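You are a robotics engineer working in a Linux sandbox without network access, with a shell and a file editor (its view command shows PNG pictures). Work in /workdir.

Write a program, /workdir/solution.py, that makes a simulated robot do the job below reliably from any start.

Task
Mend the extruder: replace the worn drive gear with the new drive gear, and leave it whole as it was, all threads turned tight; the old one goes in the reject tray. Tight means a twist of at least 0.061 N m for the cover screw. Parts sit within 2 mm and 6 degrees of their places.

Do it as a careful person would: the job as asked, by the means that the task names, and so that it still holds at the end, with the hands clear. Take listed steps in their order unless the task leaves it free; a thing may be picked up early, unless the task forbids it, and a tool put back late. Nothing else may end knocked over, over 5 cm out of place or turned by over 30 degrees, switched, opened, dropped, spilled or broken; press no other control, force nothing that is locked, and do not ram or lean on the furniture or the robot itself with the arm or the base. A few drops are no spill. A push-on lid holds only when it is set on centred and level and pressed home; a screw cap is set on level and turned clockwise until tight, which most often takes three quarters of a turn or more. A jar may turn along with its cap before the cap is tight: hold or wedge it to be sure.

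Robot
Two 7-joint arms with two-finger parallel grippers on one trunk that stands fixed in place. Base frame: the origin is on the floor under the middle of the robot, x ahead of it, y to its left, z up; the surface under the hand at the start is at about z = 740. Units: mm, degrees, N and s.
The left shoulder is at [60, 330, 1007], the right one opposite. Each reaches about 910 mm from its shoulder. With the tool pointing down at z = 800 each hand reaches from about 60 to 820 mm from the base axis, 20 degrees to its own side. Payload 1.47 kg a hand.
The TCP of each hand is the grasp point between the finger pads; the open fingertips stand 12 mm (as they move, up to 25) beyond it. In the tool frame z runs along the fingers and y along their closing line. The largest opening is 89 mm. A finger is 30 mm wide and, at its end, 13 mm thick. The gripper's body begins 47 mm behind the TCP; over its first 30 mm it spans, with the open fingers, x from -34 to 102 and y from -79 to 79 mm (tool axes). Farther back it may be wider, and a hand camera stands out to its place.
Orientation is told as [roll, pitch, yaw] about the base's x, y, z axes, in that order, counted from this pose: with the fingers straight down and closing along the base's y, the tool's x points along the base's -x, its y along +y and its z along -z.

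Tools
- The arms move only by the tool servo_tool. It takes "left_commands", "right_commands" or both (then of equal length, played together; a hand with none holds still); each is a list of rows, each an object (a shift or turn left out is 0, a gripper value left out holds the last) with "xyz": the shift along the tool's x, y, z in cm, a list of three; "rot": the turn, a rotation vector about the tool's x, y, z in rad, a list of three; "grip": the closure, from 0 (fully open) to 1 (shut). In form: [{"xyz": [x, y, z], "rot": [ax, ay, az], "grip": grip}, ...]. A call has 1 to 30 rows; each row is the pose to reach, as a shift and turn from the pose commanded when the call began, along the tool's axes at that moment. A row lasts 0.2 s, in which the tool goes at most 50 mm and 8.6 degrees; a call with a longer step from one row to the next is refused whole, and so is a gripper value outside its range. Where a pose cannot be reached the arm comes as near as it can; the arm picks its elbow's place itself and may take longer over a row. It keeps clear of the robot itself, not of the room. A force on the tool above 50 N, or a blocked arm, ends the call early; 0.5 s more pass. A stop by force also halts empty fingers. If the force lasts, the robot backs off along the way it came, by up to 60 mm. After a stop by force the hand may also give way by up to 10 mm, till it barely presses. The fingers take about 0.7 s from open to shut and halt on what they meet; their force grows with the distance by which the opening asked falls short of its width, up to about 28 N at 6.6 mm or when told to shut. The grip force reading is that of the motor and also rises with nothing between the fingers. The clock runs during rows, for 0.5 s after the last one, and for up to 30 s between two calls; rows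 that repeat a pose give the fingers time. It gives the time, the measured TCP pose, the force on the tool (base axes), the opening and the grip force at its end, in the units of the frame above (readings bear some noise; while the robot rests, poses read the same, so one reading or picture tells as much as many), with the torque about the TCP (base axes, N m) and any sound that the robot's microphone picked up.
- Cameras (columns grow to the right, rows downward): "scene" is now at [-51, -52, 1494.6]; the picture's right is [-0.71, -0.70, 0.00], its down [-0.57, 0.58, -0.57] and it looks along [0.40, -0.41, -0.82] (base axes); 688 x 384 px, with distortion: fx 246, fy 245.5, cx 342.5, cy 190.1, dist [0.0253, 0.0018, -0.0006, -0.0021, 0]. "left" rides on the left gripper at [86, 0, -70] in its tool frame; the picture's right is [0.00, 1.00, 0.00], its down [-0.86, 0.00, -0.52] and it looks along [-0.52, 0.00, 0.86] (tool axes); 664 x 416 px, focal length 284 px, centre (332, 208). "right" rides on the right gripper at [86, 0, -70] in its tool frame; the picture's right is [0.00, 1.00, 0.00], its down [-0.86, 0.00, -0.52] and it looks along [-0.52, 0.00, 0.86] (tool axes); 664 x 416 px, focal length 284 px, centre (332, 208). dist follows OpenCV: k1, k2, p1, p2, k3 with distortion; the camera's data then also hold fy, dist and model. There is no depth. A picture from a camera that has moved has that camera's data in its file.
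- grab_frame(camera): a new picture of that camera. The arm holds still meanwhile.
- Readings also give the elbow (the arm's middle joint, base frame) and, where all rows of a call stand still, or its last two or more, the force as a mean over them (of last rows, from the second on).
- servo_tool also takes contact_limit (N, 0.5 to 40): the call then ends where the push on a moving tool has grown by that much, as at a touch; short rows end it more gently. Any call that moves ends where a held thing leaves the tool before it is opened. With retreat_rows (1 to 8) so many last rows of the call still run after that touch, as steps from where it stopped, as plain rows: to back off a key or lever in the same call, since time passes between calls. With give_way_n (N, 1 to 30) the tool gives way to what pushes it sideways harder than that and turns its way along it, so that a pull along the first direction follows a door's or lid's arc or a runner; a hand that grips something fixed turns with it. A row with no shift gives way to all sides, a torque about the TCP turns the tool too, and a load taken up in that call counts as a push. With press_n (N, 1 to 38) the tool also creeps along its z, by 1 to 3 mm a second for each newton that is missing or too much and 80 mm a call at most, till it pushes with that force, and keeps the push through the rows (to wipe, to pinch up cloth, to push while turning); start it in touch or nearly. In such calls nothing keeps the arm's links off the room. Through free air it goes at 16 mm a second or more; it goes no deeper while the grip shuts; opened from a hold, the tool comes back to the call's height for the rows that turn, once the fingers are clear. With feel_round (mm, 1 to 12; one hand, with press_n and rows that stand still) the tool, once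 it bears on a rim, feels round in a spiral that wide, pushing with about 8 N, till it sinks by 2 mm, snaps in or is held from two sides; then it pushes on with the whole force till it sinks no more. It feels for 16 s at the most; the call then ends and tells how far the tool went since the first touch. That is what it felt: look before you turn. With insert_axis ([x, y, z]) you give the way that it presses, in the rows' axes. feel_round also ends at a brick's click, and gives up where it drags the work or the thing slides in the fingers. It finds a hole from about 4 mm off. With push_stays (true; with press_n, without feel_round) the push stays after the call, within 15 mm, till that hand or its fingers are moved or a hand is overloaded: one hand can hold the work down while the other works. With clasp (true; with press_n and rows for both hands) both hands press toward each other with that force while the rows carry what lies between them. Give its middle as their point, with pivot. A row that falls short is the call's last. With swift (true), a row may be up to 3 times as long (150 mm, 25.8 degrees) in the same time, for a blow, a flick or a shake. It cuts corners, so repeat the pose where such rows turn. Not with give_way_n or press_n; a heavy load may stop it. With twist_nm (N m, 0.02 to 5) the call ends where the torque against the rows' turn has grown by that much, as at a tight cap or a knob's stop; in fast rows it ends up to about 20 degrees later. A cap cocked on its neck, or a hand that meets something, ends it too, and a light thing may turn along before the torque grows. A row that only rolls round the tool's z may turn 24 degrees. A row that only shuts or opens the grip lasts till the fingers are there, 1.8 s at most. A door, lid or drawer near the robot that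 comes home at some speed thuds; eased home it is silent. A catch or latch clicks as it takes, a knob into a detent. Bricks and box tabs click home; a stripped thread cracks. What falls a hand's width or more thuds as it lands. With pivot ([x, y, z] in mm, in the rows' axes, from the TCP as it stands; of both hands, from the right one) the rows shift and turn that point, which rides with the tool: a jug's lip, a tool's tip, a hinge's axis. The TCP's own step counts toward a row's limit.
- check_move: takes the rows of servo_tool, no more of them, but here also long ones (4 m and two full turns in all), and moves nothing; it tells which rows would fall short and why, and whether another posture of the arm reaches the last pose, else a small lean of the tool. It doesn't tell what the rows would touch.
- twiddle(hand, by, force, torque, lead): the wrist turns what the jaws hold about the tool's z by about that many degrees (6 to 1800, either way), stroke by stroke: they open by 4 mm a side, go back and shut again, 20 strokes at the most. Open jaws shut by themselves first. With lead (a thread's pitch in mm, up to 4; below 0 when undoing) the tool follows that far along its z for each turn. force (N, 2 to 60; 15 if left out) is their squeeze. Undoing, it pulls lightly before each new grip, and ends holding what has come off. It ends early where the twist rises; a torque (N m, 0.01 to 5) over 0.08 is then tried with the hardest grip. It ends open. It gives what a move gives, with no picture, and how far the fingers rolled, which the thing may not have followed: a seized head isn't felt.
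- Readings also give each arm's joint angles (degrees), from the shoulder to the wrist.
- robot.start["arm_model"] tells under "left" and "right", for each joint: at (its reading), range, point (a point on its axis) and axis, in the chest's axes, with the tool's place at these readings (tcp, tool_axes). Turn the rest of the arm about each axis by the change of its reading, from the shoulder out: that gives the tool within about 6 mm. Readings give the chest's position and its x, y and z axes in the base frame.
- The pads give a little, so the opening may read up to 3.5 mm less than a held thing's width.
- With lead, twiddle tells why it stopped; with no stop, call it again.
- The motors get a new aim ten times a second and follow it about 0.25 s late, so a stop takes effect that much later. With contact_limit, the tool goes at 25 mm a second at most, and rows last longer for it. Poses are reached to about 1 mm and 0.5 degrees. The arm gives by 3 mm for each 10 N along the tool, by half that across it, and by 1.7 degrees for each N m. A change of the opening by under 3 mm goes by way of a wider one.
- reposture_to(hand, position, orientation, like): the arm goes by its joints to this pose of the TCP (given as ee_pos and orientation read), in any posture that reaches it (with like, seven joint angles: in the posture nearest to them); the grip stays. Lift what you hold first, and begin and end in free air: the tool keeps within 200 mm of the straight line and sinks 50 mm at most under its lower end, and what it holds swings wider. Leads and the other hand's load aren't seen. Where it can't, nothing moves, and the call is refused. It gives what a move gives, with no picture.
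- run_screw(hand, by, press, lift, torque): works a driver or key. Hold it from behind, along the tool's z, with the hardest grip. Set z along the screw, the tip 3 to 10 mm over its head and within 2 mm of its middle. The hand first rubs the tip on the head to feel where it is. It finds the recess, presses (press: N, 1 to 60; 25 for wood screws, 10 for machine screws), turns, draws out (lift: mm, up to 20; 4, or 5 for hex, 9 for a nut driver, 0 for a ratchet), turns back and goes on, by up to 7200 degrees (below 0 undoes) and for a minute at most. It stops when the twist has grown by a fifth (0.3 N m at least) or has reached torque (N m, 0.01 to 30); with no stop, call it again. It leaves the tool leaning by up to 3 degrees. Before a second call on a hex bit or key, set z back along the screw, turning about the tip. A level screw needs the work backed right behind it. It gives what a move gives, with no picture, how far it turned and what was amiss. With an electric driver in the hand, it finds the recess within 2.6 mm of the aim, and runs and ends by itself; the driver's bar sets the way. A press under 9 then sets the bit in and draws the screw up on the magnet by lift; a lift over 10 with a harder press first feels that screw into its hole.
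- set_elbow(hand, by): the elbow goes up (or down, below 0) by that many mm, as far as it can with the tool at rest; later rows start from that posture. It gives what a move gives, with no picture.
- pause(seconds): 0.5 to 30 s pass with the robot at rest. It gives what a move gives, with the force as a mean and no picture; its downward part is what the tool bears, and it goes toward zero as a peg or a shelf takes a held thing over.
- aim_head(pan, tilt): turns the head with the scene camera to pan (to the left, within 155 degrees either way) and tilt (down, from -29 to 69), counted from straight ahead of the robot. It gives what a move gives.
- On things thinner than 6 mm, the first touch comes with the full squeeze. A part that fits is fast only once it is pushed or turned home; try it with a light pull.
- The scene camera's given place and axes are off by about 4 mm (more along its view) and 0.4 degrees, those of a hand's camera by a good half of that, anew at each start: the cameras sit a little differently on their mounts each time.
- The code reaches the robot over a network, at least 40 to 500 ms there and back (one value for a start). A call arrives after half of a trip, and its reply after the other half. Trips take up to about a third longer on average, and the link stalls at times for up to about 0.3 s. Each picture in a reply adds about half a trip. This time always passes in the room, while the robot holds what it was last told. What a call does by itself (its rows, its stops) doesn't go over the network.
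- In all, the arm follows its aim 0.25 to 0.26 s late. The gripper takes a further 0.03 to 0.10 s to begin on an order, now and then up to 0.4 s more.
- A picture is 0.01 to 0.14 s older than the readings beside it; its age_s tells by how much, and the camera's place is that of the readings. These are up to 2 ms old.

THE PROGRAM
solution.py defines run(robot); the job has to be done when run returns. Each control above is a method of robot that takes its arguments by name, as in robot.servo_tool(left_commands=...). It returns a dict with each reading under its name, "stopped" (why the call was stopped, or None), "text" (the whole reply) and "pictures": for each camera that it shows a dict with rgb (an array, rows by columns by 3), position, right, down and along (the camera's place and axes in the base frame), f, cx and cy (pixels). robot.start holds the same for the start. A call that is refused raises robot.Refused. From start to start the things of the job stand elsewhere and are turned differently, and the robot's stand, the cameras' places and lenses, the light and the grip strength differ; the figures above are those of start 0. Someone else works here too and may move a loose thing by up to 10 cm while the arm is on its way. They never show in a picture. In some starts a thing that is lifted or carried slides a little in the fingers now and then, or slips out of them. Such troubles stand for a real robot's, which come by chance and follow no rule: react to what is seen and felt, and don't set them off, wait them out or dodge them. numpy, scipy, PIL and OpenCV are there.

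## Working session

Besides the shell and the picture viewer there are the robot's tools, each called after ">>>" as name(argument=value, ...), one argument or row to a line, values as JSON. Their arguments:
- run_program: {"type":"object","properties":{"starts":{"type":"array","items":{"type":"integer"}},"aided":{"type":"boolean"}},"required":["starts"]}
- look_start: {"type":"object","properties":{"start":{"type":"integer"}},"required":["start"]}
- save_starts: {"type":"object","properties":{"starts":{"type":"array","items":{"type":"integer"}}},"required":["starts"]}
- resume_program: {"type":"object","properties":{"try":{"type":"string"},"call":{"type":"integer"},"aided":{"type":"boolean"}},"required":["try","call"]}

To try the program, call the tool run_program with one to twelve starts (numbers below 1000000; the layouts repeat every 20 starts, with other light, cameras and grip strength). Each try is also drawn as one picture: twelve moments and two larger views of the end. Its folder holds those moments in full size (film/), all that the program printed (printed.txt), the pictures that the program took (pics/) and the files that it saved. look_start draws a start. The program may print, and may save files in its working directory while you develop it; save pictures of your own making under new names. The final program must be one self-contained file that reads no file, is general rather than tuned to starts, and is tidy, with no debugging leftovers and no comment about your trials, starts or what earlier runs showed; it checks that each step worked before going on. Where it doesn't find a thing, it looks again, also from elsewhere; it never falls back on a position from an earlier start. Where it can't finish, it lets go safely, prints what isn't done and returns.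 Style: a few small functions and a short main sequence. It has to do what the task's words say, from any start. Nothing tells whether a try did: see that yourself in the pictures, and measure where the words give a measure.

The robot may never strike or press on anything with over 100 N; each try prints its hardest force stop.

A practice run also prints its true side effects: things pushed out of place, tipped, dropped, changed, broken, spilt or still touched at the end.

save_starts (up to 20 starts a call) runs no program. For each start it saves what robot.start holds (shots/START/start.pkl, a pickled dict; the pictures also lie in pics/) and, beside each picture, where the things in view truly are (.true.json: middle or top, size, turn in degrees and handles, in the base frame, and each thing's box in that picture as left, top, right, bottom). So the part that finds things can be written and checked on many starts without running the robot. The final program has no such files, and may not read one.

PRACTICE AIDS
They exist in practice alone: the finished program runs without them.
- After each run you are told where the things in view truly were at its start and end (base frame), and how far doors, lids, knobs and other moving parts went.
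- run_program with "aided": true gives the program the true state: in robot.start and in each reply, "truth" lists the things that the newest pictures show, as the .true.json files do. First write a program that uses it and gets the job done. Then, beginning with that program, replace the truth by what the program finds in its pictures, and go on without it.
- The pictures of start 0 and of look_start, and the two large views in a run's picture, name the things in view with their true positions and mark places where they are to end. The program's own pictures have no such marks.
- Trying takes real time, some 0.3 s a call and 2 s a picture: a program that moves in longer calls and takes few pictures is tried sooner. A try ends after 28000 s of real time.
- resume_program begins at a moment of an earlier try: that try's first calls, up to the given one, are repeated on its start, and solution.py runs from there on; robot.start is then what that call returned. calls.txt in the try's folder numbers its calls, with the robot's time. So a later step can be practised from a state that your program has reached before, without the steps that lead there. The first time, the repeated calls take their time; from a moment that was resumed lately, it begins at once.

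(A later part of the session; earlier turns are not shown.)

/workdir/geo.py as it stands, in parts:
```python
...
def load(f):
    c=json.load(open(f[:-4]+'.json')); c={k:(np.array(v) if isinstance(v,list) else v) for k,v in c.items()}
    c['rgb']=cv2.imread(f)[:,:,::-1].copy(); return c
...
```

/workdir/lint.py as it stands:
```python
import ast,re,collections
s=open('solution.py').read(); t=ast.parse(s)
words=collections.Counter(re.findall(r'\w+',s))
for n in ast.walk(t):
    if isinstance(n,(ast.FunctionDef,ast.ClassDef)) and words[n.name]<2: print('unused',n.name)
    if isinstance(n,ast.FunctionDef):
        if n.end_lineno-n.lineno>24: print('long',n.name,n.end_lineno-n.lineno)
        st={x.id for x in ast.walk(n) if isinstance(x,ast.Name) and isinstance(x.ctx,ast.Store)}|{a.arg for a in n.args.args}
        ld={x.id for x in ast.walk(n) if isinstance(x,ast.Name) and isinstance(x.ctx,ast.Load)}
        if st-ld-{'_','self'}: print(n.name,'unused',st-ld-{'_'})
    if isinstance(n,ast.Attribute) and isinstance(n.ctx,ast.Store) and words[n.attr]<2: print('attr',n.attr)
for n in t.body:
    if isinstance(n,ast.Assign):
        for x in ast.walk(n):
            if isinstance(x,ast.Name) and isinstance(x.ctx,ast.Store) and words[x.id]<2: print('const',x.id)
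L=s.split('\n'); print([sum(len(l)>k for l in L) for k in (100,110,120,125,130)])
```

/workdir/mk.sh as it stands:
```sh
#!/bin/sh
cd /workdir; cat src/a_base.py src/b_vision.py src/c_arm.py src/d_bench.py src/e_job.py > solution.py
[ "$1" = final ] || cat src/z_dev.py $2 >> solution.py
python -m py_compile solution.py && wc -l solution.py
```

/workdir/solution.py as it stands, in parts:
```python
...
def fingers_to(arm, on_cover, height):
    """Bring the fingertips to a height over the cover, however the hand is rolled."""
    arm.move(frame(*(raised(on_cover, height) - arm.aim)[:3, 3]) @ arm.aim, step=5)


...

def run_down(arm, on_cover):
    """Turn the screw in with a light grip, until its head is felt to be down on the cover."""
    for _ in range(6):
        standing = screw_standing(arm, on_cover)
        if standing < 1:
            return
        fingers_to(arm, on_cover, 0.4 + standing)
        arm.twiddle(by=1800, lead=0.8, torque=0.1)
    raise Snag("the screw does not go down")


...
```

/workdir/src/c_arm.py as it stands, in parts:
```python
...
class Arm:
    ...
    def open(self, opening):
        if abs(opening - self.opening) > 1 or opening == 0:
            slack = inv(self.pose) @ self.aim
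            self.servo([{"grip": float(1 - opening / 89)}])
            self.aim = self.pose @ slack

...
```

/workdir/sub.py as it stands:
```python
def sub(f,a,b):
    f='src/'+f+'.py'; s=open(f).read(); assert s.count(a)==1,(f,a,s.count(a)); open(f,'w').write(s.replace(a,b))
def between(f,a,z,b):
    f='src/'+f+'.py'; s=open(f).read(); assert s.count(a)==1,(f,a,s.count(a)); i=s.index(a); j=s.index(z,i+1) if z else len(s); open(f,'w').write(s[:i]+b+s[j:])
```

```bash
cd /workdir; W=200 ./L 051_start119 "===== tighten" 34 | tail -24; echo; W=200 ./L 051_start112 "===== lift_cover" 12; echo ...;  W=200 ./L 051_start112 "===== refit" 26
```

```text
605s #201 > {'cl': 2.5} left [523.9, 126.7, 860.2] F [-0.3, -0.2, -0.2] w 0.10 el 396 12 (left hand): touch
605s #201 feel -> 4.50 [523.9 127.5 855.6 138.7 0.2] [523.5 127.1 860.1 138.7 0.2]
607s #203 screw_standing -> 2.00
686s #205 > twiddle {'by': 1800} left [524.6, 127.3, 855.2] F [-0.4, 0.4, -0.3] w 13.90 rolled 894.0 el 304 the twist at the wrist rose to the torque asked for
691s #208 > {'cl': 2.5} left [524.3, 127.7, 858.2] F [0.5, -0.3, 0.2] w 0.00 el 306 13 (left hand): touch
691s #208 feel -> 2.50 [524.2 127.5 855.6 -54.7 -0.7] [523.9 128.1 858.1 -54.7 -0.7]
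693s #210 screw_standing -> 0.00
697s #212 > twiddle {'by': 1800} left [523.4, 128.5, 858.4] F [-1, -0.1, 0.2] w 0.40 rolled 0.0 el 307 the grip shut on nothing
699s #213 > twiddle {'by': 1800} left [523.4, 128.5, 858.4] F [0, 0, -0.3] w 0.40 rolled 0.0 el 307 the jaws are shut, and hold nothing
701s #214 > twiddle {'by': 1800} left [523.4, 128.5, 858.4] F [0.3, 0.6, -0.7] w 0.40 rolled 0.0 el 307 the jaws are shut, and hold nothing
703s #215 > twiddle {'by': 1800} left [523.4, 128.5, 858.4] F [0.4, 0.3, 0.2] w 0.40 rolled 0.0 el 307 the jaws are shut, and hold nothing
705s #216 > twiddle {'by': 1800} left [523.4, 128.5, 858.4] F [0.5, 1.2, 0] w 0.40 rolled 0.0 el 307 the jaws are shut, and hold nothing
705s #216 SNAG the screw has not come tight
708s #218 let_go -> None
713s #221 swing -> None left [523.5 128.4 907.8 -40.2 0. ] [ -1. 5. 26. 92. -2. 83. -15.] [ 4. 10. 21. 115. -4. 55. -13.]
713s #222 track extruder -> 0.70 [ 507.4 141.6 747.8 -130.5 0. ] T[508, 141, 786]-130.0/0
718s #226 track extruder -> 0.41 [ 507.6 141.9 747.8 -130.5 0. ] T[508, 141, 786]-130.0/0
725s #231 > {'cl': 2.5} left [525.1, 126.8, 854.4] F [0.2, -1.1, 0.8] w 17.60 el 304 10 (left hand): touch
725s #231 feel -> 3.72 [523.4 127.9 850.6 -40.5 0. ] [524.7 127.2 854.4 -40.7 -0.2]
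731s #234 > {'cl': 2.5} left [525, 126.7, 858.4] F [-0.8, -0.1, 0.1] w 0.00 el 308 15 (left hand): touch
731s #234 feel -> 2.50 [524.5 127.3 855.9 -40.7 -0.2] [524.6 127.1 858.4 -40.7 -0.2]
733s #236 screw_standing -> 0.00
785s #238 > twiddle {'by': 1800} left [523.4, 126.9, 856.1] F [-0.6, -0.2, -0.2] w 13.80 rolled 333.0 el 362 the twist at the wrist rose to the torque asked for
788s #240 ===== gauge

254s #44 ===== lift_cover
263s #47 swing -> None left [474.7 52.6 907.3 -6.8 0. ] [34. 4. -0. 93. -0. 83. 27.] [ 43. 9. -9. 116. 2. 55. 26.]
263s #48 track extruder -> 0.54 [468.7 53.7 747.3 -96.6 0. ] T[468, 54, 786]-97.0/0
268s #52 track extruder -> 0.28 [468.6 53.6 747.3 -96.7 0. ] T[468, 54, 786]-97.0/0
276s #57 feel -> 0.00 [474.7 53. 844.8 -6.6 0. ] [475.1 52.7 845.7 -6.7 -0. ]
281s #60 pick_up cover -> None [ 0. 6.5 26.5 90. 0. ] -0.80
292s #66 > {'cl': 3} left [469.4, 199.3, 773.7] F [-0.4, 0.3, -0.4] w 42.10 el 278 10 (left hand): touch
292s #66 feel -> 5.80 [469.8 198.3 767.8 -6.8 0. ] [469.6 198.9 773.6 -6.7 -0. ]
292s #66 lower -> -0.20
298s #71 track cover -> 0.60 [463.6 199.6 747.3 -96.6 0. ] T[464, 200, 752]-97.0/0
298s #71 set_aside -> None
298s #71 ===== scrap_worn_gear
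...
397s #131 ===== refit_cover
403s #134 swing -> None left [469.5 198.9 907.3 -6.6 0. ] [ 18. -9. 0. 108. 0. 82. 11.] [ 18. -4. -0. 131. -0. 52. 11.]
403s #135 track cover -> 0.13 [463.5 199.6 747.3 -96.5 0. ] T[464, 200, 752]-97.0/0
408s #139 track cover -> 0.75 [462.8 199.9 747.3 -96.4 0. ] T[464, 200, 752]-97.0/0
412s #141 feel -> 0.00 [468.8 199.2 772.8 -6.4 0. ] [469.7 199.5 773.1 -6.5 0.1]
417s #143 SNAG the cover is not between the fingers
422s #146 let_go -> None
428s #149 swing -> None left [470.8 199.4 907.3 -80.6 30. ] [ 13. -17. -8. 121. 28. 71. -84.] [ 17. -7. -11. 140. 40. 46. -102.]
438s #153 swing -> None left [423.2 214.6 907.3 72.4 30. ] [ 24. -15. 9. 117. -26. 88. 109.] [ 20. -7. 13. 137. -31. 62. 122.]
438s #154 examine cover -> ([464.4 197.5 749.5 -94.2 4.7] 0.85) T[465, 198, 752]-94.0/0
457s #157 swing -> None left [463.3 189.3 907.3 85.9 -1.5] [ 19. -14. -0. 113. 0. 76. 105.] [ 18. -7. 1. 136. 0. 46. 105.]
471s #164 feel -> 0.00 [463.3 189.3 776.8 85.9 -1.5] [463.5 188.8 776.7 85.7 -1.5]
473s #165 > {} left [463.8, 188.5, 778.7] F [-0.2, -0.9, 1.2] w 47.30 el 297 1 (left hand): the held thing left the tool
473s #165 SNAG the cover is not between the fingers
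477s #168 let_go -> None
485s #171 swing -> None left [463.9 188.3 907.3 -82.3 15. ] [ 16. -15. -4. 115. 14. 75. -73.] [ 19. -7. -5. 137. 19. 46. -81.]
494s #175 swing -> None left [463.9 188.3 907.3 70.7 0. ] [ 19. -10. 0. 108. 0. 82. 90.] [ 16. -4. 3. 132. 0. 52. 90.]
494s #176 examine cover -> ([468.9 197.4 747.5 -93.1 1.7] 0.96) T[470, 197, 752]-93.0/0
513s #179 swing -> None left [474.8 197. 907.3 -3.1 0. ] [ 18. -8. 0. 107. 0. 82. 15.] [ 18. -2. -0. 130. 0. 52. 15.]
527s #186 feel -> 0.00 [474.8 197. 772.8 -3.1 0. ] [475. 196.6 772.2 -3. 0.2]
532s #189 pick_up cover -> None [ 0. 6.2 25.1 90. 0. ] 0.00
539s #194 look_past -> cover [-0.1 7.4 24.6 90. 0.3]
539s #194 track extruder -> 0.32 [468.6 53.8 747.3 -96.5 0. ] T[468, 54, 786]-97.0/0
543s #197 look_past -> cover [ 0.3 7. 24.5 90. 0.1]
543s #197 track extruder -> 0.18 [468.8 53.8 747.3 -96.5 0. ] T[468, 54, 786]-97.0/0
545s #198 line_up -> [475.7 52.6 843.8 -6.6 0.1]
```

```bash
cd /workdir; cat > e3.py <<'EOF'
from sub import *
sub("e_job", '''    run_down(arm, on_cover)
    fingers_to(arm, on_cover, 0.9)
    for torque in (0.1, 0.08, 0.08, 0.08, 0.08):
''', '''    for torque in (0.1, 0.08, 0.08, 0.08):
        run_down(arm, on_cover)
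        fingers_to(arm, on_cover, 0.9)
''')
EOF
python e3.py && ./mk.sh final && python lint.py; awk 'length>120' solution.py; sed -n '/^def run_down/,$p' solution.py; mkdir -p old/v9; cp src/* old/v9; cp solution.py old/final_c.py; md5sum solution.py
```

```text
1556 solution.py
long fit 28
long fetch 27
unused run
route_of unused {'arm'}
[127, 57, 0, 0, 0]
def run_down(arm, on_cover):
    """Turn the screw in with a light grip, until its head is felt to be down on the cover."""
    for _ in range(6):
        standing = screw_standing(arm, on_cover)
        if standing < 1:
            return
        fingers_to(arm, on_cover, 0.4 + standing)
        arm.twiddle(by=1800, lead=0.8, torque=0.1)
    raise Snag("the screw does not go down")


def tighten_screw(bench):
    """Twist the screw home with the hardest grip; the fingertips keep off the cover, so that the twist is its own."""
    on_cover, arm = straddle_screw(bench), bench.arm
    for torque in (0.1, 0.08, 0.08, 0.08):
        run_down(arm, on_cover)
        fingers_to(arm, on_cover, 0.9)
        if "rose to the torque" in arm.twiddle(by=1800, lead=0.1, force=30, torque=torque):
            return withdraw(bench)
    raise Snag("the screw has not come tight")


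STEPS = [(Bench.survey, "finding the parts"), (undo_screw, "undoing the screw"), (lift_cover, "taking off the cover"),
         (scrap_worn_gear, "putting the worn gear in the tray"), (mount_new_gear, "fitting the new gear"),
         (refit_cover, "putting the cover back"), (tighten_screw, "tightening the screw")]


def attempt(bench, step, tries=8):
    """Try a step until it has worked, letting go and looking again after each snag. Returns the last snag, or None."""
    trouble = None
    for _ in range(tries):
        bench.retrying = trouble is not None
        try:
            if trouble:
                let_go(bench)
                if step is not Bench.survey and bench.lost & {"extruder", "tray"}:
                    bench.survey()
            step(bench)
            return None
        except Snag as snag:
            trouble = snag
    return trouble


def run(robot):
    bench = Bench(robot)
    for number, (step, _) in enumerate(STEPS):
        trouble = attempt(bench, step)
        if trouble:
            print(f"Not done ({trouble}):", "; ".join(words for _, words in STEPS[number:]))
            break
    attempt(bench, let_go, tries=3)
8ccb7a44709d89dbfab6120b878365be  solution.py
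```

>>> run_program(
  starts=[124,125,126,127,128,129,130,131,132,133,134,135],
)

```text
start 124: the program ran to its end; ended at 702 s after 210 calls; force stops 0; side effects: none; picture: runs/052_start124/film.png
truly, at the start (base frame, mm): extruder middle [462.0, 119.0, 786.0], turned -133.0 degrees; extruder cover middle [463.0, 118.0, 824.0], turned -133.0 degrees; new drive gear middle [337.0, 152.0, 755.0], turned -93.0 degrees; cover screw middle [477.0, 105.0, 823.0], turned -133.0 degrees; reject top [473.0, -112.0, 752.0], turned -93.0 degrees; hex screwdriver middle [333.0, -96.0, 809.0], turned -93.0 degrees; reject tray middle [473.0, -112.0, 759.0], turned -93.0 degrees; extruder kit board middle [402.0, 91.0, 770.0], turned -93.0 degrees
truly, at the end (base frame, mm): extruder middle [463.0, 118.0, 786.0], turned -133.0 degrees; extruder cover middle [464.0, 117.0, 824.0], turned -134.0 degrees; cover screw middle [478.0, 104.0, 823.0], turned -7.0 degrees; worn drive gear middle [473.0, -112.0, 759.0], turned -133.0 degrees; reject top [473.0, -112.0, 752.0], turned -93.0 degrees; extruder kit board middle [402.0, 91.0, 770.0], turned -93.0 degrees; hex screwdriver middle [333.0, -96.0, 809.0], turned -93.0 degrees; extruder leaflet middle [730.0, 112.0, 873.0], turned -88.0 degrees; reject tray middle [473.0, -112.0, 759.0], turned -93.0 degrees

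start 125: the program ran to its end; ended at 613 s after 194 calls; force stops 0; side effects: none; picture: runs/052_start125/film.png
truly, at the start (base frame, mm): extruder middle [415.0, -64.0, 786.0], turned -77.0 degrees; extruder cover middle [417.0, -64.0, 824.0], turned -77.0 degrees; new drive gear middle [322.0, -78.0, 755.0], turned -111.0 degrees; cover screw middle [436.0, -59.0, 823.0], turned -77.0 degrees; reject top [522.0, -232.0, 752.0], turned -89.0 degrees; hex screwdriver middle [382.0, -224.0, 809.0], turned -89.0 degrees; reject tray middle [522.0, -232.0, 759.0], turned -89.0 degrees; extruder kit board middle [440.0, -33.0, 770.0], turned -89.0 degrees; extruder leaflet middle [759.0, -101.0, 873.0], turned -82.0 degrees
truly, at the end (base frame, mm): extruder middle [416.0, -64.0, 786.0], turned -78.0 degrees; extruder cover middle [418.0, -64.0, 824.0], turned -78.0 degrees; new drive gear middle [416.0, -64.0, 812.0], turned -65.0 degrees; cover screw middle [437.0, -59.0, 823.0], turned -98.0 degrees; worn drive gear middle [521.0, -232.0, 759.0], turned -122.0 degrees; reject top [522.0, -232.0, 752.0], turned -89.0 degrees; extruder kit board middle [440.0, -33.0, 770.0], turned -89.0 degrees; hex screwdriver middle [382.0, -224.0, 809.0], turned -89.0 degrees; reject tray middle [522.0, -232.0, 759.0], turned -89.0 degrees; extruder leaflet middle [759.0, -101.0, 873.0], turned -82.0 degrees

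start 126: the program ran to its end; ended at 597 s after 188 calls; force stops 0; side effects: none; picture: runs/052_start126/film.png
truly, at the start (base frame, mm): extruder middle [461.0, 42.0, 787.0], turned -94.0 degrees; extruder cover middle [462.0, 42.0, 825.0], turned -94.0 degrees; new drive gear middle [339.0, 104.0, 755.0], turned -58.0 degrees; cover screw middle [482.0, 40.0, 824.0], turned -94.0 degrees; reject top [469.0, -83.0, 752.0], turned 1.0 degrees; hex screwdriver middle [373.0, -257.0, 809.0], turned -92.0 degrees; reject tray middle [469.0, -83.0, 759.0], turned 1.0 degrees; extruder kit board middle [438.0, -69.0, 770.0], turned -92.0 degrees; extruder leaflet middle [785.0, -86.0, 873.0], turned -77.0 degrees
truly, at the end (base frame, mm): extruder middle [463.0, 43.0, 787.0], turned -96.0 degrees; extruder cover middle [465.0, 42.0, 825.0], turned -96.0 degrees; new drive gear middle [463.0, 42.0, 813.0], turned -57.0 degrees; cover screw middle [484.0, 40.0, 824.0], turned -12.0 degrees; worn drive gear middle [469.0, -82.0, 759.0], turned -95.0 degrees; reject top [469.0, -83.0, 752.0], turned 1.0 degrees; reject tray middle [469.0, -83.0, 759.0], turned 1.0 degrees; extruder kit board middle [438.0, -69.0, 770.0], turned -92.0 degrees; hex screwdriver middle [373.0, -257.0, 809.0], turned -92.0 degrees; extruder leaflet middle [785.0, -86.0, 873.0], turned -77.0 degrees

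start 127: the program ran to its end; ended at 690 s after 215 calls; force stops 0; side effects: none; picture: runs/052_start127/film.png
truly, at the start (base frame, mm): extruder middle [327.0, 82.0, 786.0], turned -94.0 degrees; extruder cover middle [328.0, 82.0, 824.0], turned -94.0 degrees; new drive gear middle [306.0, 369.0, 755.0], turned 15.0 degrees; cover screw middle [348.0, 81.0, 823.0], turned -94.0 degrees; reject top [455.0, 199.0, 752.0], turned 74.0 degrees; hex screwdriver middle [335.0, -21.0, 809.0], turned -91.0 degrees; reject tray middle [455.0, 199.0, 759.0], turned 74.0 degrees; extruder kit board middle [399.0, 168.0, 770.0], turned -91.0 degrees; extruder leaflet middle [717.0, 169.0, 873.0], turned -99.0 degrees
truly, at the end (base frame, mm): extruder middle [328.0, 82.0, 786.0], turned -94.0 degrees; extruder cover middle [329.0, 82.0, 824.0], turned -94.0 degrees; cover screw middle [349.0, 80.0, 823.0], turned 7.0 degrees; worn drive gear middle [456.0, 200.0, 759.0], turned -139.0 degrees; reject top [455.0, 199.0, 752.0], turned 74.0 degrees; hex screwdriver middle [335.0, -21.0, 809.0], turned -91.0 degrees; extruder kit board middle [399.0, 168.0, 770.0], turned -91.0 degrees; reject tray middle [455.0, 199.0, 759.0], turned 74.0 degrees; extruder leaflet middle [717.0, 169.0, 873.0], turned -99.0 degrees

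start 128: the program ran to its end; ended at 694 s after 211 calls; force stops 0; side effects: none; picture: runs/052_start128/film.png
truly, at the start (base frame, mm): extruder middle [601.0, 94.0, 786.0], turned -111.0 degrees; extruder cover middle [602.0, 94.0, 824.0], turned -111.0 degrees; new drive gear middle [385.0, 208.0, 755.0], turned -126.0 degrees; cover screw middle [621.0, 87.0, 823.0], turned -111.0 degrees; reject top [457.0, -19.0, 752.0], turned 155.0 degrees; hex screwdriver middle [482.0, -147.0, 809.0], turned -90.0 degrees; reject tray middle [457.0, -19.0, 759.0], turned 155.0 degrees; extruder kit board middle [543.0, 43.0, 770.0], turned -90.0 degrees
truly, at the end (base frame, mm): extruder middle [601.0, 93.0, 786.0], turned -111.0 degrees; extruder cover middle [603.0, 92.0, 824.0], turned -111.0 degrees; cover screw middle [621.0, 86.0, 823.0], turned 32.0 degrees; worn drive gear middle [456.0, -19.0, 759.0], turned -111.0 degrees; reject top [456.0, -19.0, 752.0], turned 155.0 degrees; extruder kit board middle [543.0, 43.0, 770.0], turned -90.0 degrees; reject tray middle [456.0, -19.0, 759.0], turned 155.0 degrees; extruder leaflet middle [879.0, -11.0, 873.0], turned -102.0 degrees; hex screwdriver middle [482.0, -147.0, 809.0], turned -90.0 degrees

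start 129: the program ran to its end; ended at 812 s after 249 calls; force stops 0; side effects: none; picture: runs/052_start129/film.png
truly, at the start (base frame, mm): extruder middle [536.0, 47.0, 786.0], turned -72.0 degrees; extruder cover middle [537.0, 48.0, 824.0], turned -72.0 degrees; new drive gear middle [464.0, 336.0, 755.0], turned -10.0 degrees; cover screw middle [556.0, 54.0, 823.0], turned -72.0 degrees; reject top [640.0, -109.0, 752.0], turned -90.0 degrees; hex screwdriver middle [500.0, -99.0, 809.0], turned -90.0 degrees; reject tray middle [640.0, -109.0, 759.0], turned -90.0 degrees; extruder kit board middle [560.0, 91.0, 770.0], turned -90.0 degrees
truly, at the end (base frame, mm): extruder middle [537.0, 48.0, 786.0], turned -72.0 degrees; extruder cover middle [538.0, 48.0, 824.0], turned -72.0 degrees; cover screw middle [557.0, 54.0, 823.0], turned -79.0 degrees; worn drive gear middle [640.0, -110.0, 759.0], turned -161.0 degrees; reject top [640.0, -109.0, 752.0], turned -90.0 degrees; extruder kit board middle [560.0, 91.0, 770.0], turned -90.0 degrees; hex screwdriver middle [500.0, -99.0, 809.0], turned -90.0 degrees; reject tray middle [640.0, -109.0, 759.0], turned -90.0 degrees; extruder leaflet middle [874.0, 77.0, 873.0], turned -96.0 degrees

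start 130: the program ran to its end; ended at 780 s after 223 calls; force stops 0; side effects: none; picture: runs/052_start130/film.png
truly, at the start (base frame, mm): extruder middle [490.0, 153.0, 786.0], turned -94.0 degrees; extruder cover middle [491.0, 153.0, 824.0], turned -94.0 degrees; new drive gear middle [503.0, 63.0, 755.0], turned 82.0 degrees; cover screw middle [511.0, 151.0, 823.0], turned -94.0 degrees; reject top [540.0, -89.0, 752.0], turned -90.0 degrees; hex screwdriver middle [400.0, -80.0, 809.0], turned -90.0 degrees; extruder kit board middle [458.0, 110.0, 770.0], turned -90.0 degrees; reject tray middle [540.0, -89.0, 759.0], turned -90.0 degrees
truly, at the end (base frame, mm): extruder middle [492.0, 153.0, 786.0], turned -93.0 degrees; extruder cover middle [494.0, 154.0, 824.0], turned -94.0 degrees; cover screw middle [513.0, 152.0, 823.0], turned 41.0 degrees; worn drive gear middle [540.0, -90.0, 759.0], turned -3.0 degrees; reject top [540.0, -89.0, 752.0], turned -90.0 degrees; extruder kit board middle [458.0, 110.0, 770.0], turned -90.0 degrees; hex screwdriver middle [400.0, -80.0, 809.0], turned -90.0 degrees; reject tray middle [540.0, -89.0, 759.0], turned -90.0 degrees; extruder leaflet middle [765.0, 23.0, 873.0], turned -84.0 degrees

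start 131: the program ran to its end; ended at 694 s after 217 calls; force stops 0; side effects: none; picture: runs/052_start131/film.png
truly, at the start (base frame, mm): extruder middle [503.0, 29.0, 786.0], turned -39.0 degrees; extruder cover middle [504.0, 30.0, 824.0], turned -39.0 degrees; new drive gear middle [400.0, 52.0, 755.0], turned 56.0 degrees; cover screw middle [516.0, 46.0, 823.0], turned -39.0 degrees; reject top [532.0, -181.0, 752.0], turned -91.0 degrees; hex screwdriver middle [393.0, -168.0, 809.0], turned -91.0 degrees; reject tray middle [532.0, -181.0, 759.0], turned -91.0 degrees; extruder kit board middle [456.0, 21.0, 770.0], turned -91.0 degrees; extruder leaflet middle [769.0, 68.0, 873.0], turned -95.0 degrees
truly, at the end (base frame, mm): extruder middle [503.0, 30.0, 786.0], turned -39.0 degrees; extruder cover middle [504.0, 31.0, 824.0], turned -39.0 degrees; cover screw middle [516.0, 46.0, 823.0], turned 124.0 degrees; worn drive gear middle [534.0, -181.0, 759.0], turned -86.0 degrees; reject top [532.0, -181.0, 752.0], turned -91.0 degrees; extruder kit board middle [456.0, 21.0, 770.0], turned -91.0 degrees; hex screwdriver middle [393.0, -168.0, 809.0], turned -91.0 degrees; extruder leaflet middle [769.0, 68.0, 873.0], turned -95.0 degrees; reject tray middle [532.0, -181.0, 759.0], turned -91.0 degrees

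start 132: the program ran to its end; ended at 693 s after 211 calls; force stops 0; side effects: none; picture: runs/052_start132/film.png
truly, at the start (base frame, mm): extruder middle [468.0, 54.0, 786.0], turned -97.0 degrees; extruder cover middle [469.0, 53.0, 824.0], turned -97.0 degrees; new drive gear middle [522.0, 368.0, 755.0], turned 154.0 degrees; cover screw middle [489.0, 51.0, 823.0], turned -97.0 degrees; reject top [586.0, -72.0, 752.0], turned -91.0 degrees; hex screwdriver middle [446.0, -59.0, 809.0], turned -91.0 degrees; reject tray middle [586.0, -72.0, 759.0], turned -91.0 degrees; extruder kit board middle [510.0, 130.0, 770.0], turned -91.0 degrees; extruder leaflet middle [826.0, 109.0, 873.0], turned -82.0 degrees
truly, at the end (base frame, mm): extruder middle [469.0, 54.0, 786.0], turned -97.0 degrees; extruder cover middle [471.0, 54.0, 824.0], turned -97.0 degrees; cover screw middle [490.0, 52.0, 823.0], turned -67.0 degrees; worn drive gear middle [587.0, -73.0, 759.0], turned -97.0 degrees; reject top [586.0, -72.0, 752.0], turned -91.0 degrees; hex screwdriver middle [446.0, -59.0, 809.0], turned -91.0 degrees; extruder kit board middle [510.0, 130.0, 770.0], turned -91.0 degrees; reject tray middle [586.0, -72.0, 759.0], turned -91.0 degrees; extruder leaflet middle [826.0, 109.0, 873.0], turned -82.0 degrees

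start 133: the program ran to its end; ended at 888 s after 276 calls; force stops 0; side effects: none; picture: runs/052_start133/film.png
truly, at the start (base frame, mm): extruder middle [519.0, 207.0, 786.0], turned -101.0 degrees; extruder cover middle [521.0, 207.0, 824.0], turned -101.0 degrees; new drive gear middle [382.0, 348.0, 755.0], turned -143.0 degrees; cover screw middle [540.0, 203.0, 823.0], turned -101.0 degrees; reject top [569.0, -67.0, 752.0], turned -92.0 degrees; hex screwdriver middle [429.0, -54.0, 809.0], turned -92.0 degrees; reject tray middle [569.0, -67.0, 759.0], turned -92.0 degrees; extruder kit board middle [494.0, 135.0, 770.0], turned -92.0 degrees; extruder leaflet middle [799.0, -23.0, 873.0], turned -93.0 degrees
truly, at the end (base frame, mm): extruder middle [521.0, 207.0, 786.0], turned -101.0 degrees; extruder cover middle [522.0, 206.0, 824.0], turned -101.0 degrees; cover screw middle [541.0, 203.0, 823.0], turned 35.0 degrees; worn drive gear middle [590.0, -52.0, 760.0], turned -147.0 degrees; reject top [569.0, -67.0, 752.0], turned -91.0 degrees; extruder kit board middle [494.0, 135.0, 770.0], turned -92.0 degrees; hex screwdriver middle [429.0, -54.0, 809.0], turned -92.0 degrees; reject tray middle [569.0, -67.0, 759.0], turned -91.0 degrees; extruder leaflet middle [799.0, -23.0, 873.0], turned -93.0 degrees

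start 134: the program ran to its end; ended at 712 s after 195 calls; force stops 0; side effects: none; picture: runs/052_start134/film.png
truly, at the start (base frame, mm): extruder middle [428.0, -61.0, 786.0], turned -78.0 degrees; extruder cover middle [430.0, -61.0, 824.0], turned -78.0 degrees; new drive gear middle [326.0, 115.0, 755.0], turned 67.0 degrees; cover screw middle [449.0, -57.0, 823.0], turned -78.0 degrees; reject top [269.0, -127.0, 752.0], turned 24.0 degrees; hex screwdriver middle [329.0, -299.0, 809.0], turned -89.0 degrees; extruder leaflet middle [733.0, -169.0, 873.0], turned -84.0 degrees; extruder kit board middle [385.0, -108.0, 770.0], turned -89.0 degrees; reject tray middle [269.0, -127.0, 759.0], turned 24.0 degrees
truly, at the end (base frame, mm): extruder middle [430.0, -61.0, 786.0], turned -79.0 degrees; extruder cover middle [432.0, -61.0, 824.0], turned -79.0 degrees; new drive gear middle [430.0, -61.0, 812.0], turned 155.0 degrees; cover screw middle [451.0, -57.0, 823.0], turned 73.0 degrees; worn drive gear middle [269.0, -127.0, 759.0], turned -123.0 degrees; reject top [269.0, -127.0, 752.0], turned 24.0 degrees; extruder kit board middle [385.0, -108.0, 770.0], turned -89.0 degrees; reject tray middle [269.0, -127.0, 759.0], turned 24.0 degrees; hex screwdriver middle [328.0, -299.0, 809.0], turned -89.0 degrees; extruder leaflet middle [733.0, -169.0, 873.0], turned -84.0 degrees

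start 135: the program ran to its end; ended at 825 s after 240 calls; force stops 0; side effects: none; picture: runs/052_start135/film.png
truly, at the start (base frame, mm): extruder middle [467.0, 70.0, 786.0], turned -65.0 degrees; extruder cover middle [468.0, 70.0, 824.0], turned -65.0 degrees; new drive gear middle [462.0, -67.0, 755.0], turned 133.0 degrees; cover screw middle [486.0, 79.0, 823.0], turned -65.0 degrees; reject top [380.0, -77.0, 752.0], turned -125.0 degrees; hex screwdriver middle [382.0, -212.0, 809.0], turned -89.0 degrees; reject tray middle [380.0, -77.0, 759.0], turned -125.0 degrees; extruder kit board middle [438.0, -21.0, 770.0], turned -89.0 degrees; extruder leaflet middle [777.0, -48.0, 873.0], turned -98.0 degrees
truly, at the end (base frame, mm): extruder middle [468.0, 70.0, 786.0], turned -65.0 degrees; extruder cover middle [469.0, 71.0, 824.0], turned -65.0 degrees; new drive gear middle [468.0, 70.0, 812.0], turned -2.0 degrees; cover screw middle [487.0, 79.0, 823.0], turned -92.0 degrees; worn drive gear middle [381.0, -78.0, 759.0], turned -110.0 degrees; reject top [380.0, -77.0, 752.0], turned -125.0 degrees; extruder kit board middle [438.0, -21.0, 770.0], turned -89.0 degrees; reject tray middle [380.0, -77.0, 759.0], turned -125.0 degrees; hex screwdriver middle [382.0, -212.0, 809.0], turned -89.0 degrees; extruder leaflet middle [777.0, -48.0, 873.0], turned -98.0 degrees
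```

```bash
cd /workdir; for s in $(seq 124 135); do d=runs/052_start$s; echo "$s printed:[$(cat $d/printed.txt | head -c 200)] pics $(ls $d/pics/*.png | wc -l) tw: $(grep twiddle $d/calls.txt | awk '{printf "%s@%d ", $1, $2}')"; done
python - <<'EOF'
import cv2, glob, json, numpy as np
ends = {124:(463,118),125:(416,-64),126:(463,43),127:(328,82),128:(601,93),129:(537,48),130:(492,153),131:(503,30),132:(469,54),133:(521,207),134:(430,-61),135:(468,70)}
tiles=[]
for s,(x,y) in ends.items():
    fs=sorted(glob.glob(f'runs/052_start{s}/pics/*.png'))
    f=fs[-4]; im=cv2.imread(f); c=json.load(open(f[:-4]+'.json')); c=c.get('camera',c)
    p=np.array([x,y,812.])-c['position']; z=p@c['along']
    u,v=c['cx']+c['f']*(p@c['right'])/z, c['cy']+c['f']*(p@c['down'])/z; r=c['f']*45/z
    t=cv2.warpAffine(im,np.array([[100/r,0,100-u*100/r],[0,100/r,100-v*100/r]]),(200,200),flags=cv2.INTER_CUBIC)
    cv2.putText(t,f"{s} {f.split('/')[-1][:3]}",(3,14),0,0.5,(0,255,0),1); tiles.append(t)
cv2.imwrite('o.png',np.vstack([np.hstack(tiles[i:i+6]) for i in (0,6)]))
def tile(f):
    t=cv2.resize(cv2.imread(f),(266,166),interpolation=cv2.INTER_AREA); cv2.putText(t,f.split('_start')[1][:3]+" "+f.split('/')[-1][:-4],(3,14),0,0.5,(0,255,0),1); return t
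for s in (133,129):
    ts=[tile(f) for f in sorted(glob.glob(f'runs/052_start{s}/pics/*.png'))[9:]]
    ts+= [np.zeros_like(ts[0])]*(-len(ts)%5)
    cv2.imwrite(f'o{s}.png',np.vstack([np.hstack(ts[i:i+5]) for i in range(0,len(ts),5)]))
EOF
```

```text
124 printed:[] pics 32 tw: 36@127 37@197 38@240 194@569 201@651 208@698 
125 printed:[] pics 28 tw: 37@138 38@207 39@224 178@504 185@581 192@609 
126 printed:[] pics 28 tw: 35@137 36@207 37@235 172@494 179@573 186@594 
127 printed:[] pics 32 tw: 37@142 38@210 39@240 199@583 206@658 213@687 
128 printed:[] pics 32 tw: 34@132 35@201 36@243 195@585 202@661 209@691 
129 printed:[] pics 36 tw: 37@139 38@209 39@238 233@677 240@760 247@808 
130 printed:[] pics 32 tw: 34@133 35@203 36@249 200@588 207@657 214@735 221@776 
131 printed:[] pics 32 tw: 38@132 39@202 40@245 201@587 208@669 215@690 
132 printed:[] pics 28 tw: 38@144 39@215 40@257 188@572 195@654 202@667 209@689 
133 printed:[] pics 37 tw: 33@133 34@202 35@231 260@781 267@856 274@884 
134 printed:[] pics 28 tw: 36@141 37@211 38@253 179@588 186@671 193@708 
135 printed:[] pics 35 tw: 34@131 35@200 36@229 224@674 231@755 238@821 
```

View /workdir/o.png

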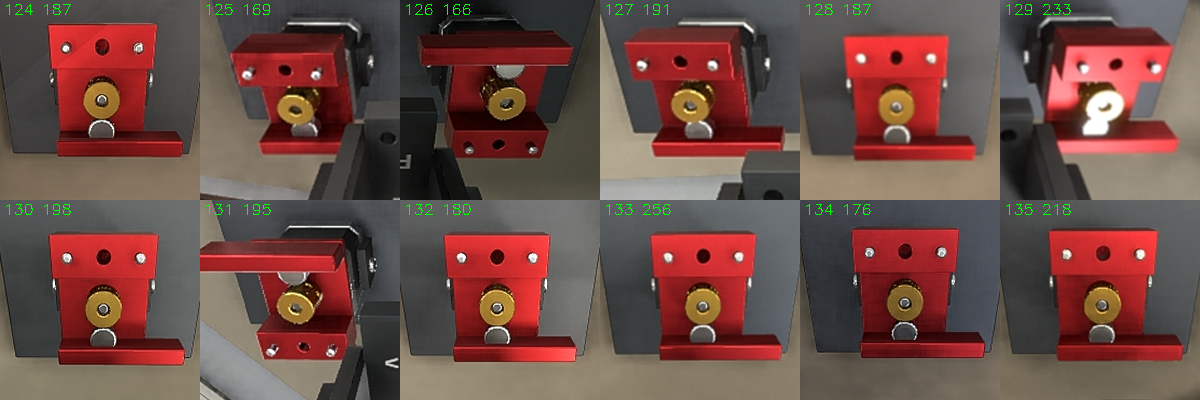

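View /workdir/o133.png

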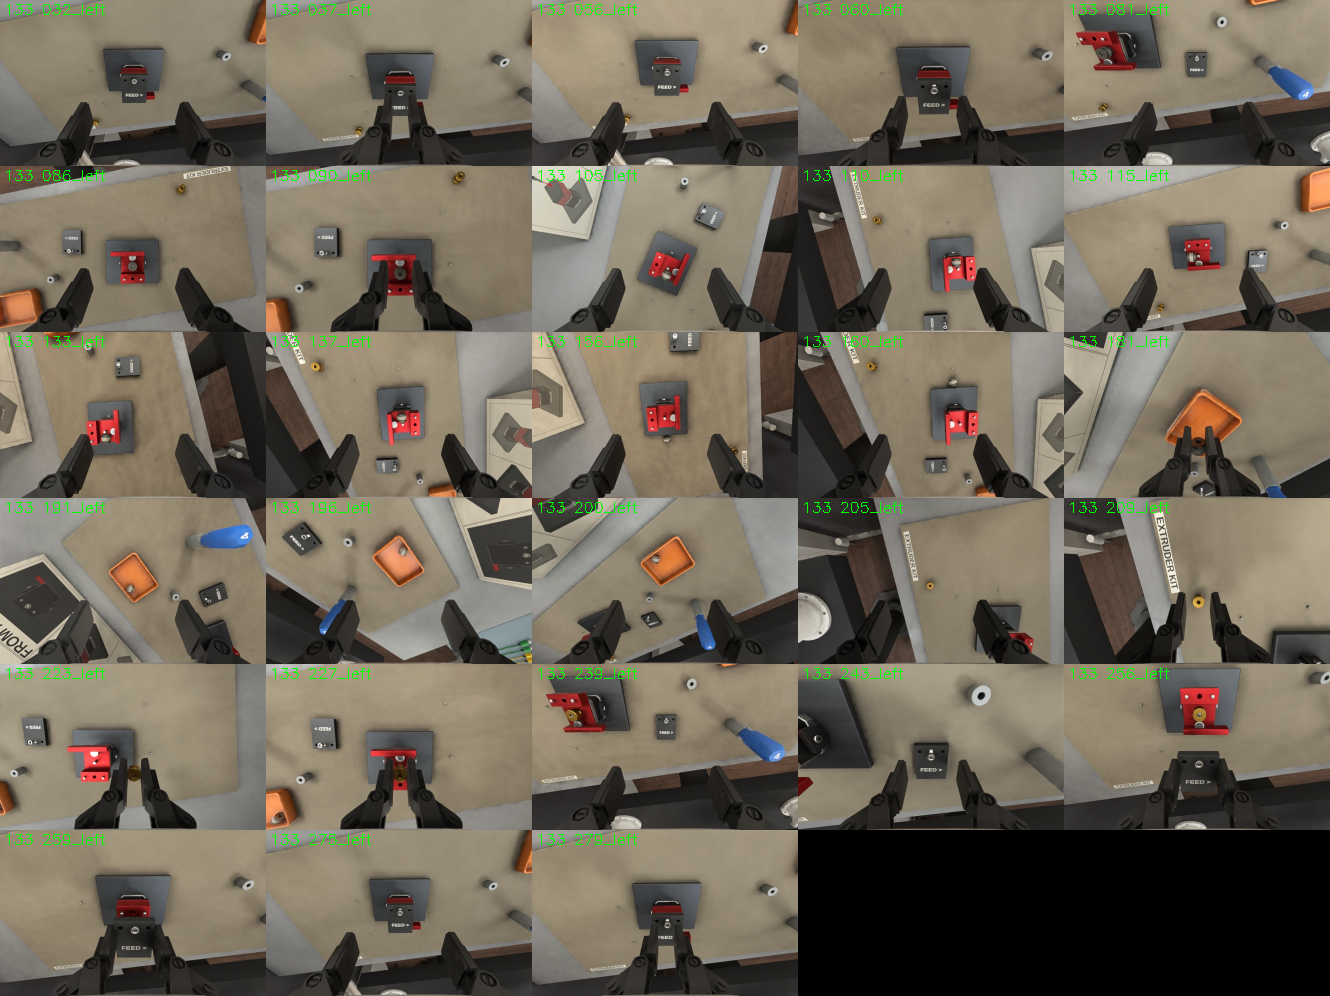

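View /workdir/o129.png

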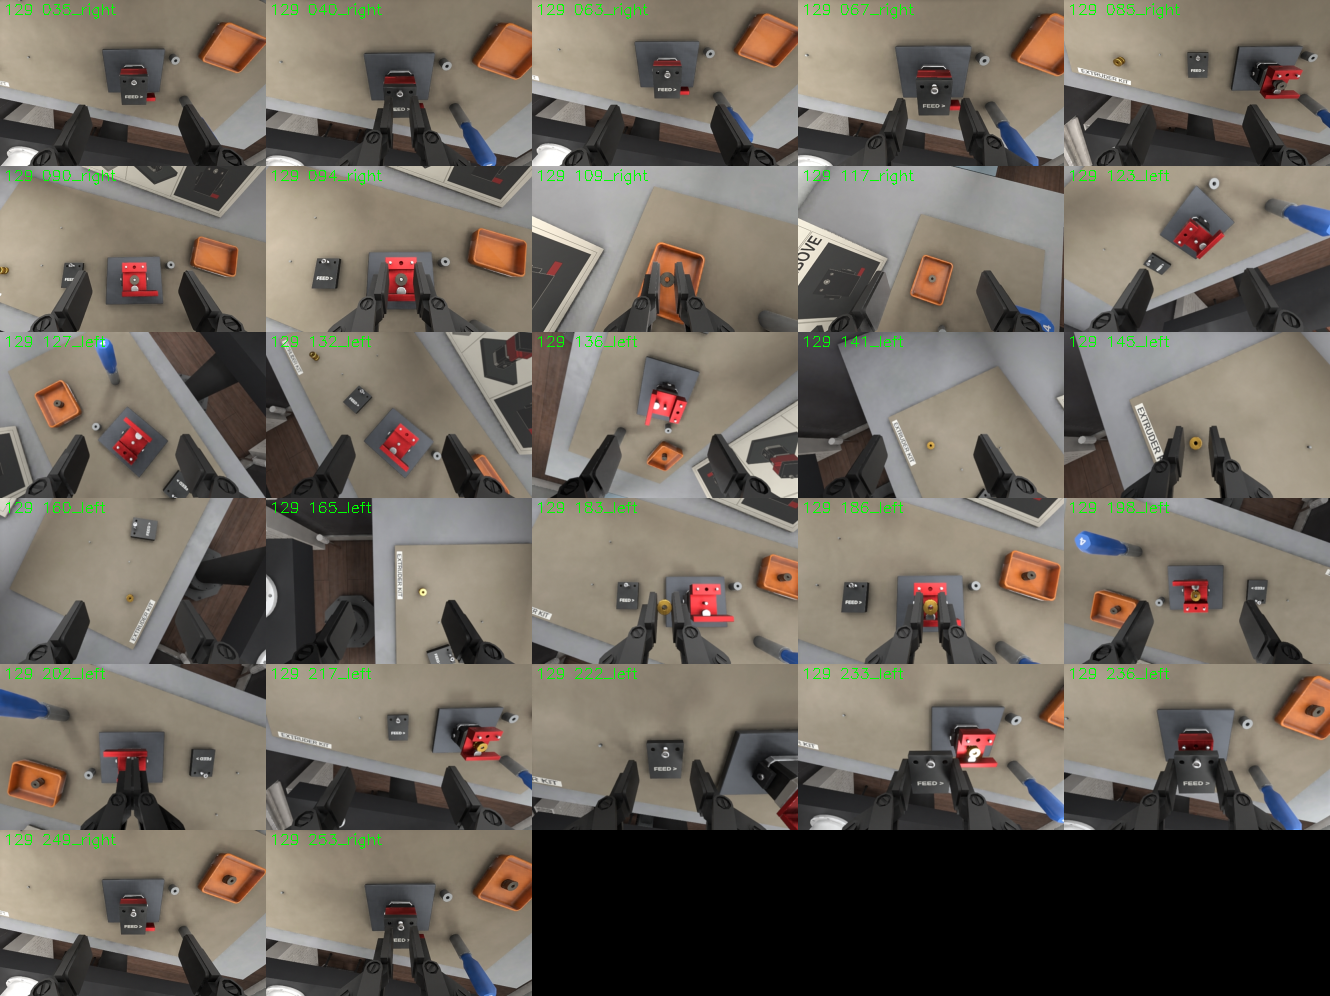

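```bash
cd /workdir && md5sum solution.py old/final_c.py && wc -l solution.py && python3 -m py_compile solution.py && echo compiled && grep -nE "open\(|np\.load|pickle|imread|imwrite|truth|\.save\(" solution.py; grep -nE "^(import|from) " solution.py; tail -n 60 solution.py
```

```text
8ccb7a44709d89dbfab6120b878365be  solution.py
8ccb7a44709d89dbfab6120b878365be  old/final_c.py
1556 solution.py
compiled
591:    def open(self, opening):
598:        self.open(0)
818:        arm.open(89)
834:            arm.open(89)
965:    arm.open(opening)
1088:    arm.open(hold.opening)
1100:    bench.arm.open(89)
1351:        arm.open(min(89, arm.opening + 8))
1380:    arm.open(18)
1407:    arm.open(18)
6:import contextlib
7:import itertools
9:import cv2
10:import numpy as np
11:from numpy.linalg import inv, norm
12:from scipy.optimize import minimize
13:from scipy.spatial.transform import Rotation
    except NoWay:
        set_aside(bench, ASKEW_COVER_HOLDS)
        raise
    if seat_load(bench) > 2.5:
        raise Snag("the cover has not found its pins")
    release(bench, mounted=True)


def run_down(arm, on_cover):
    """Turn the screw in with a light grip, until its head is felt to be down on the cover."""
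    for _ in range(6):
        standing = screw_standing(arm, on_cover)
        if standing < 1:
            return
        fingers_to(arm, on_cover, 0.4 + standing)
        arm.twiddle(by=1800, lead=0.8, torque=0.1)
    raise Snag("the screw does not go down")


def tighten_screw(bench):
    """Twist the screw home with the hardest grip; the fingertips keep off the cover, so that the twist is its own."""
    on_cover, arm = straddle_screw(bench), bench.arm
    for torque in (0.1, 0.08, 0.08, 0.08):
        run_down(arm, on_cover)
        fingers_to(arm, on_cover, 0.9)
        if "rose to the torque" in arm.twiddle(by=1800, lead=0.1, force=30, torque=torque):
            return withdraw(bench)
    raise Snag("the screw has not come tight")


STEPS = [(Bench.survey, "finding the parts"), (undo_screw, "undoing the screw"), (lift_cover, "taking off the cover"),
         (scrap_worn_gear, "putting the worn gear in the tray"), (mount_new_gear, "fitting the new gear"),
         (refit_cover, "putting the cover back"), (tighten_screw, "tightening the screw")]


def attempt(bench, step, tries=8):
    """Try a step until it has worked, letting go and looking again after each snag. Returns the last snag, or None."""
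    trouble = None
    for _ in range(tries):
        bench.retrying = trouble is not None
        try:
            if trouble:
                let_go(bench)
                if step is not Bench.survey and bench.lost & {"extruder", "tray"}:
                    bench.survey()
            step(bench)
            return None
        except Snag as snag:
            trouble = snag
    return trouble


def run(robot):
    bench = Bench(robot)
    for number, (step, _) in enumerate(STEPS):
        trouble = attempt(bench, step)
        if trouble:
            print(f"Not done ({trouble}):", "; ".join(words for _, words in STEPS[number:]))
            break
    attempt(bench, let_go, tries=3)
```

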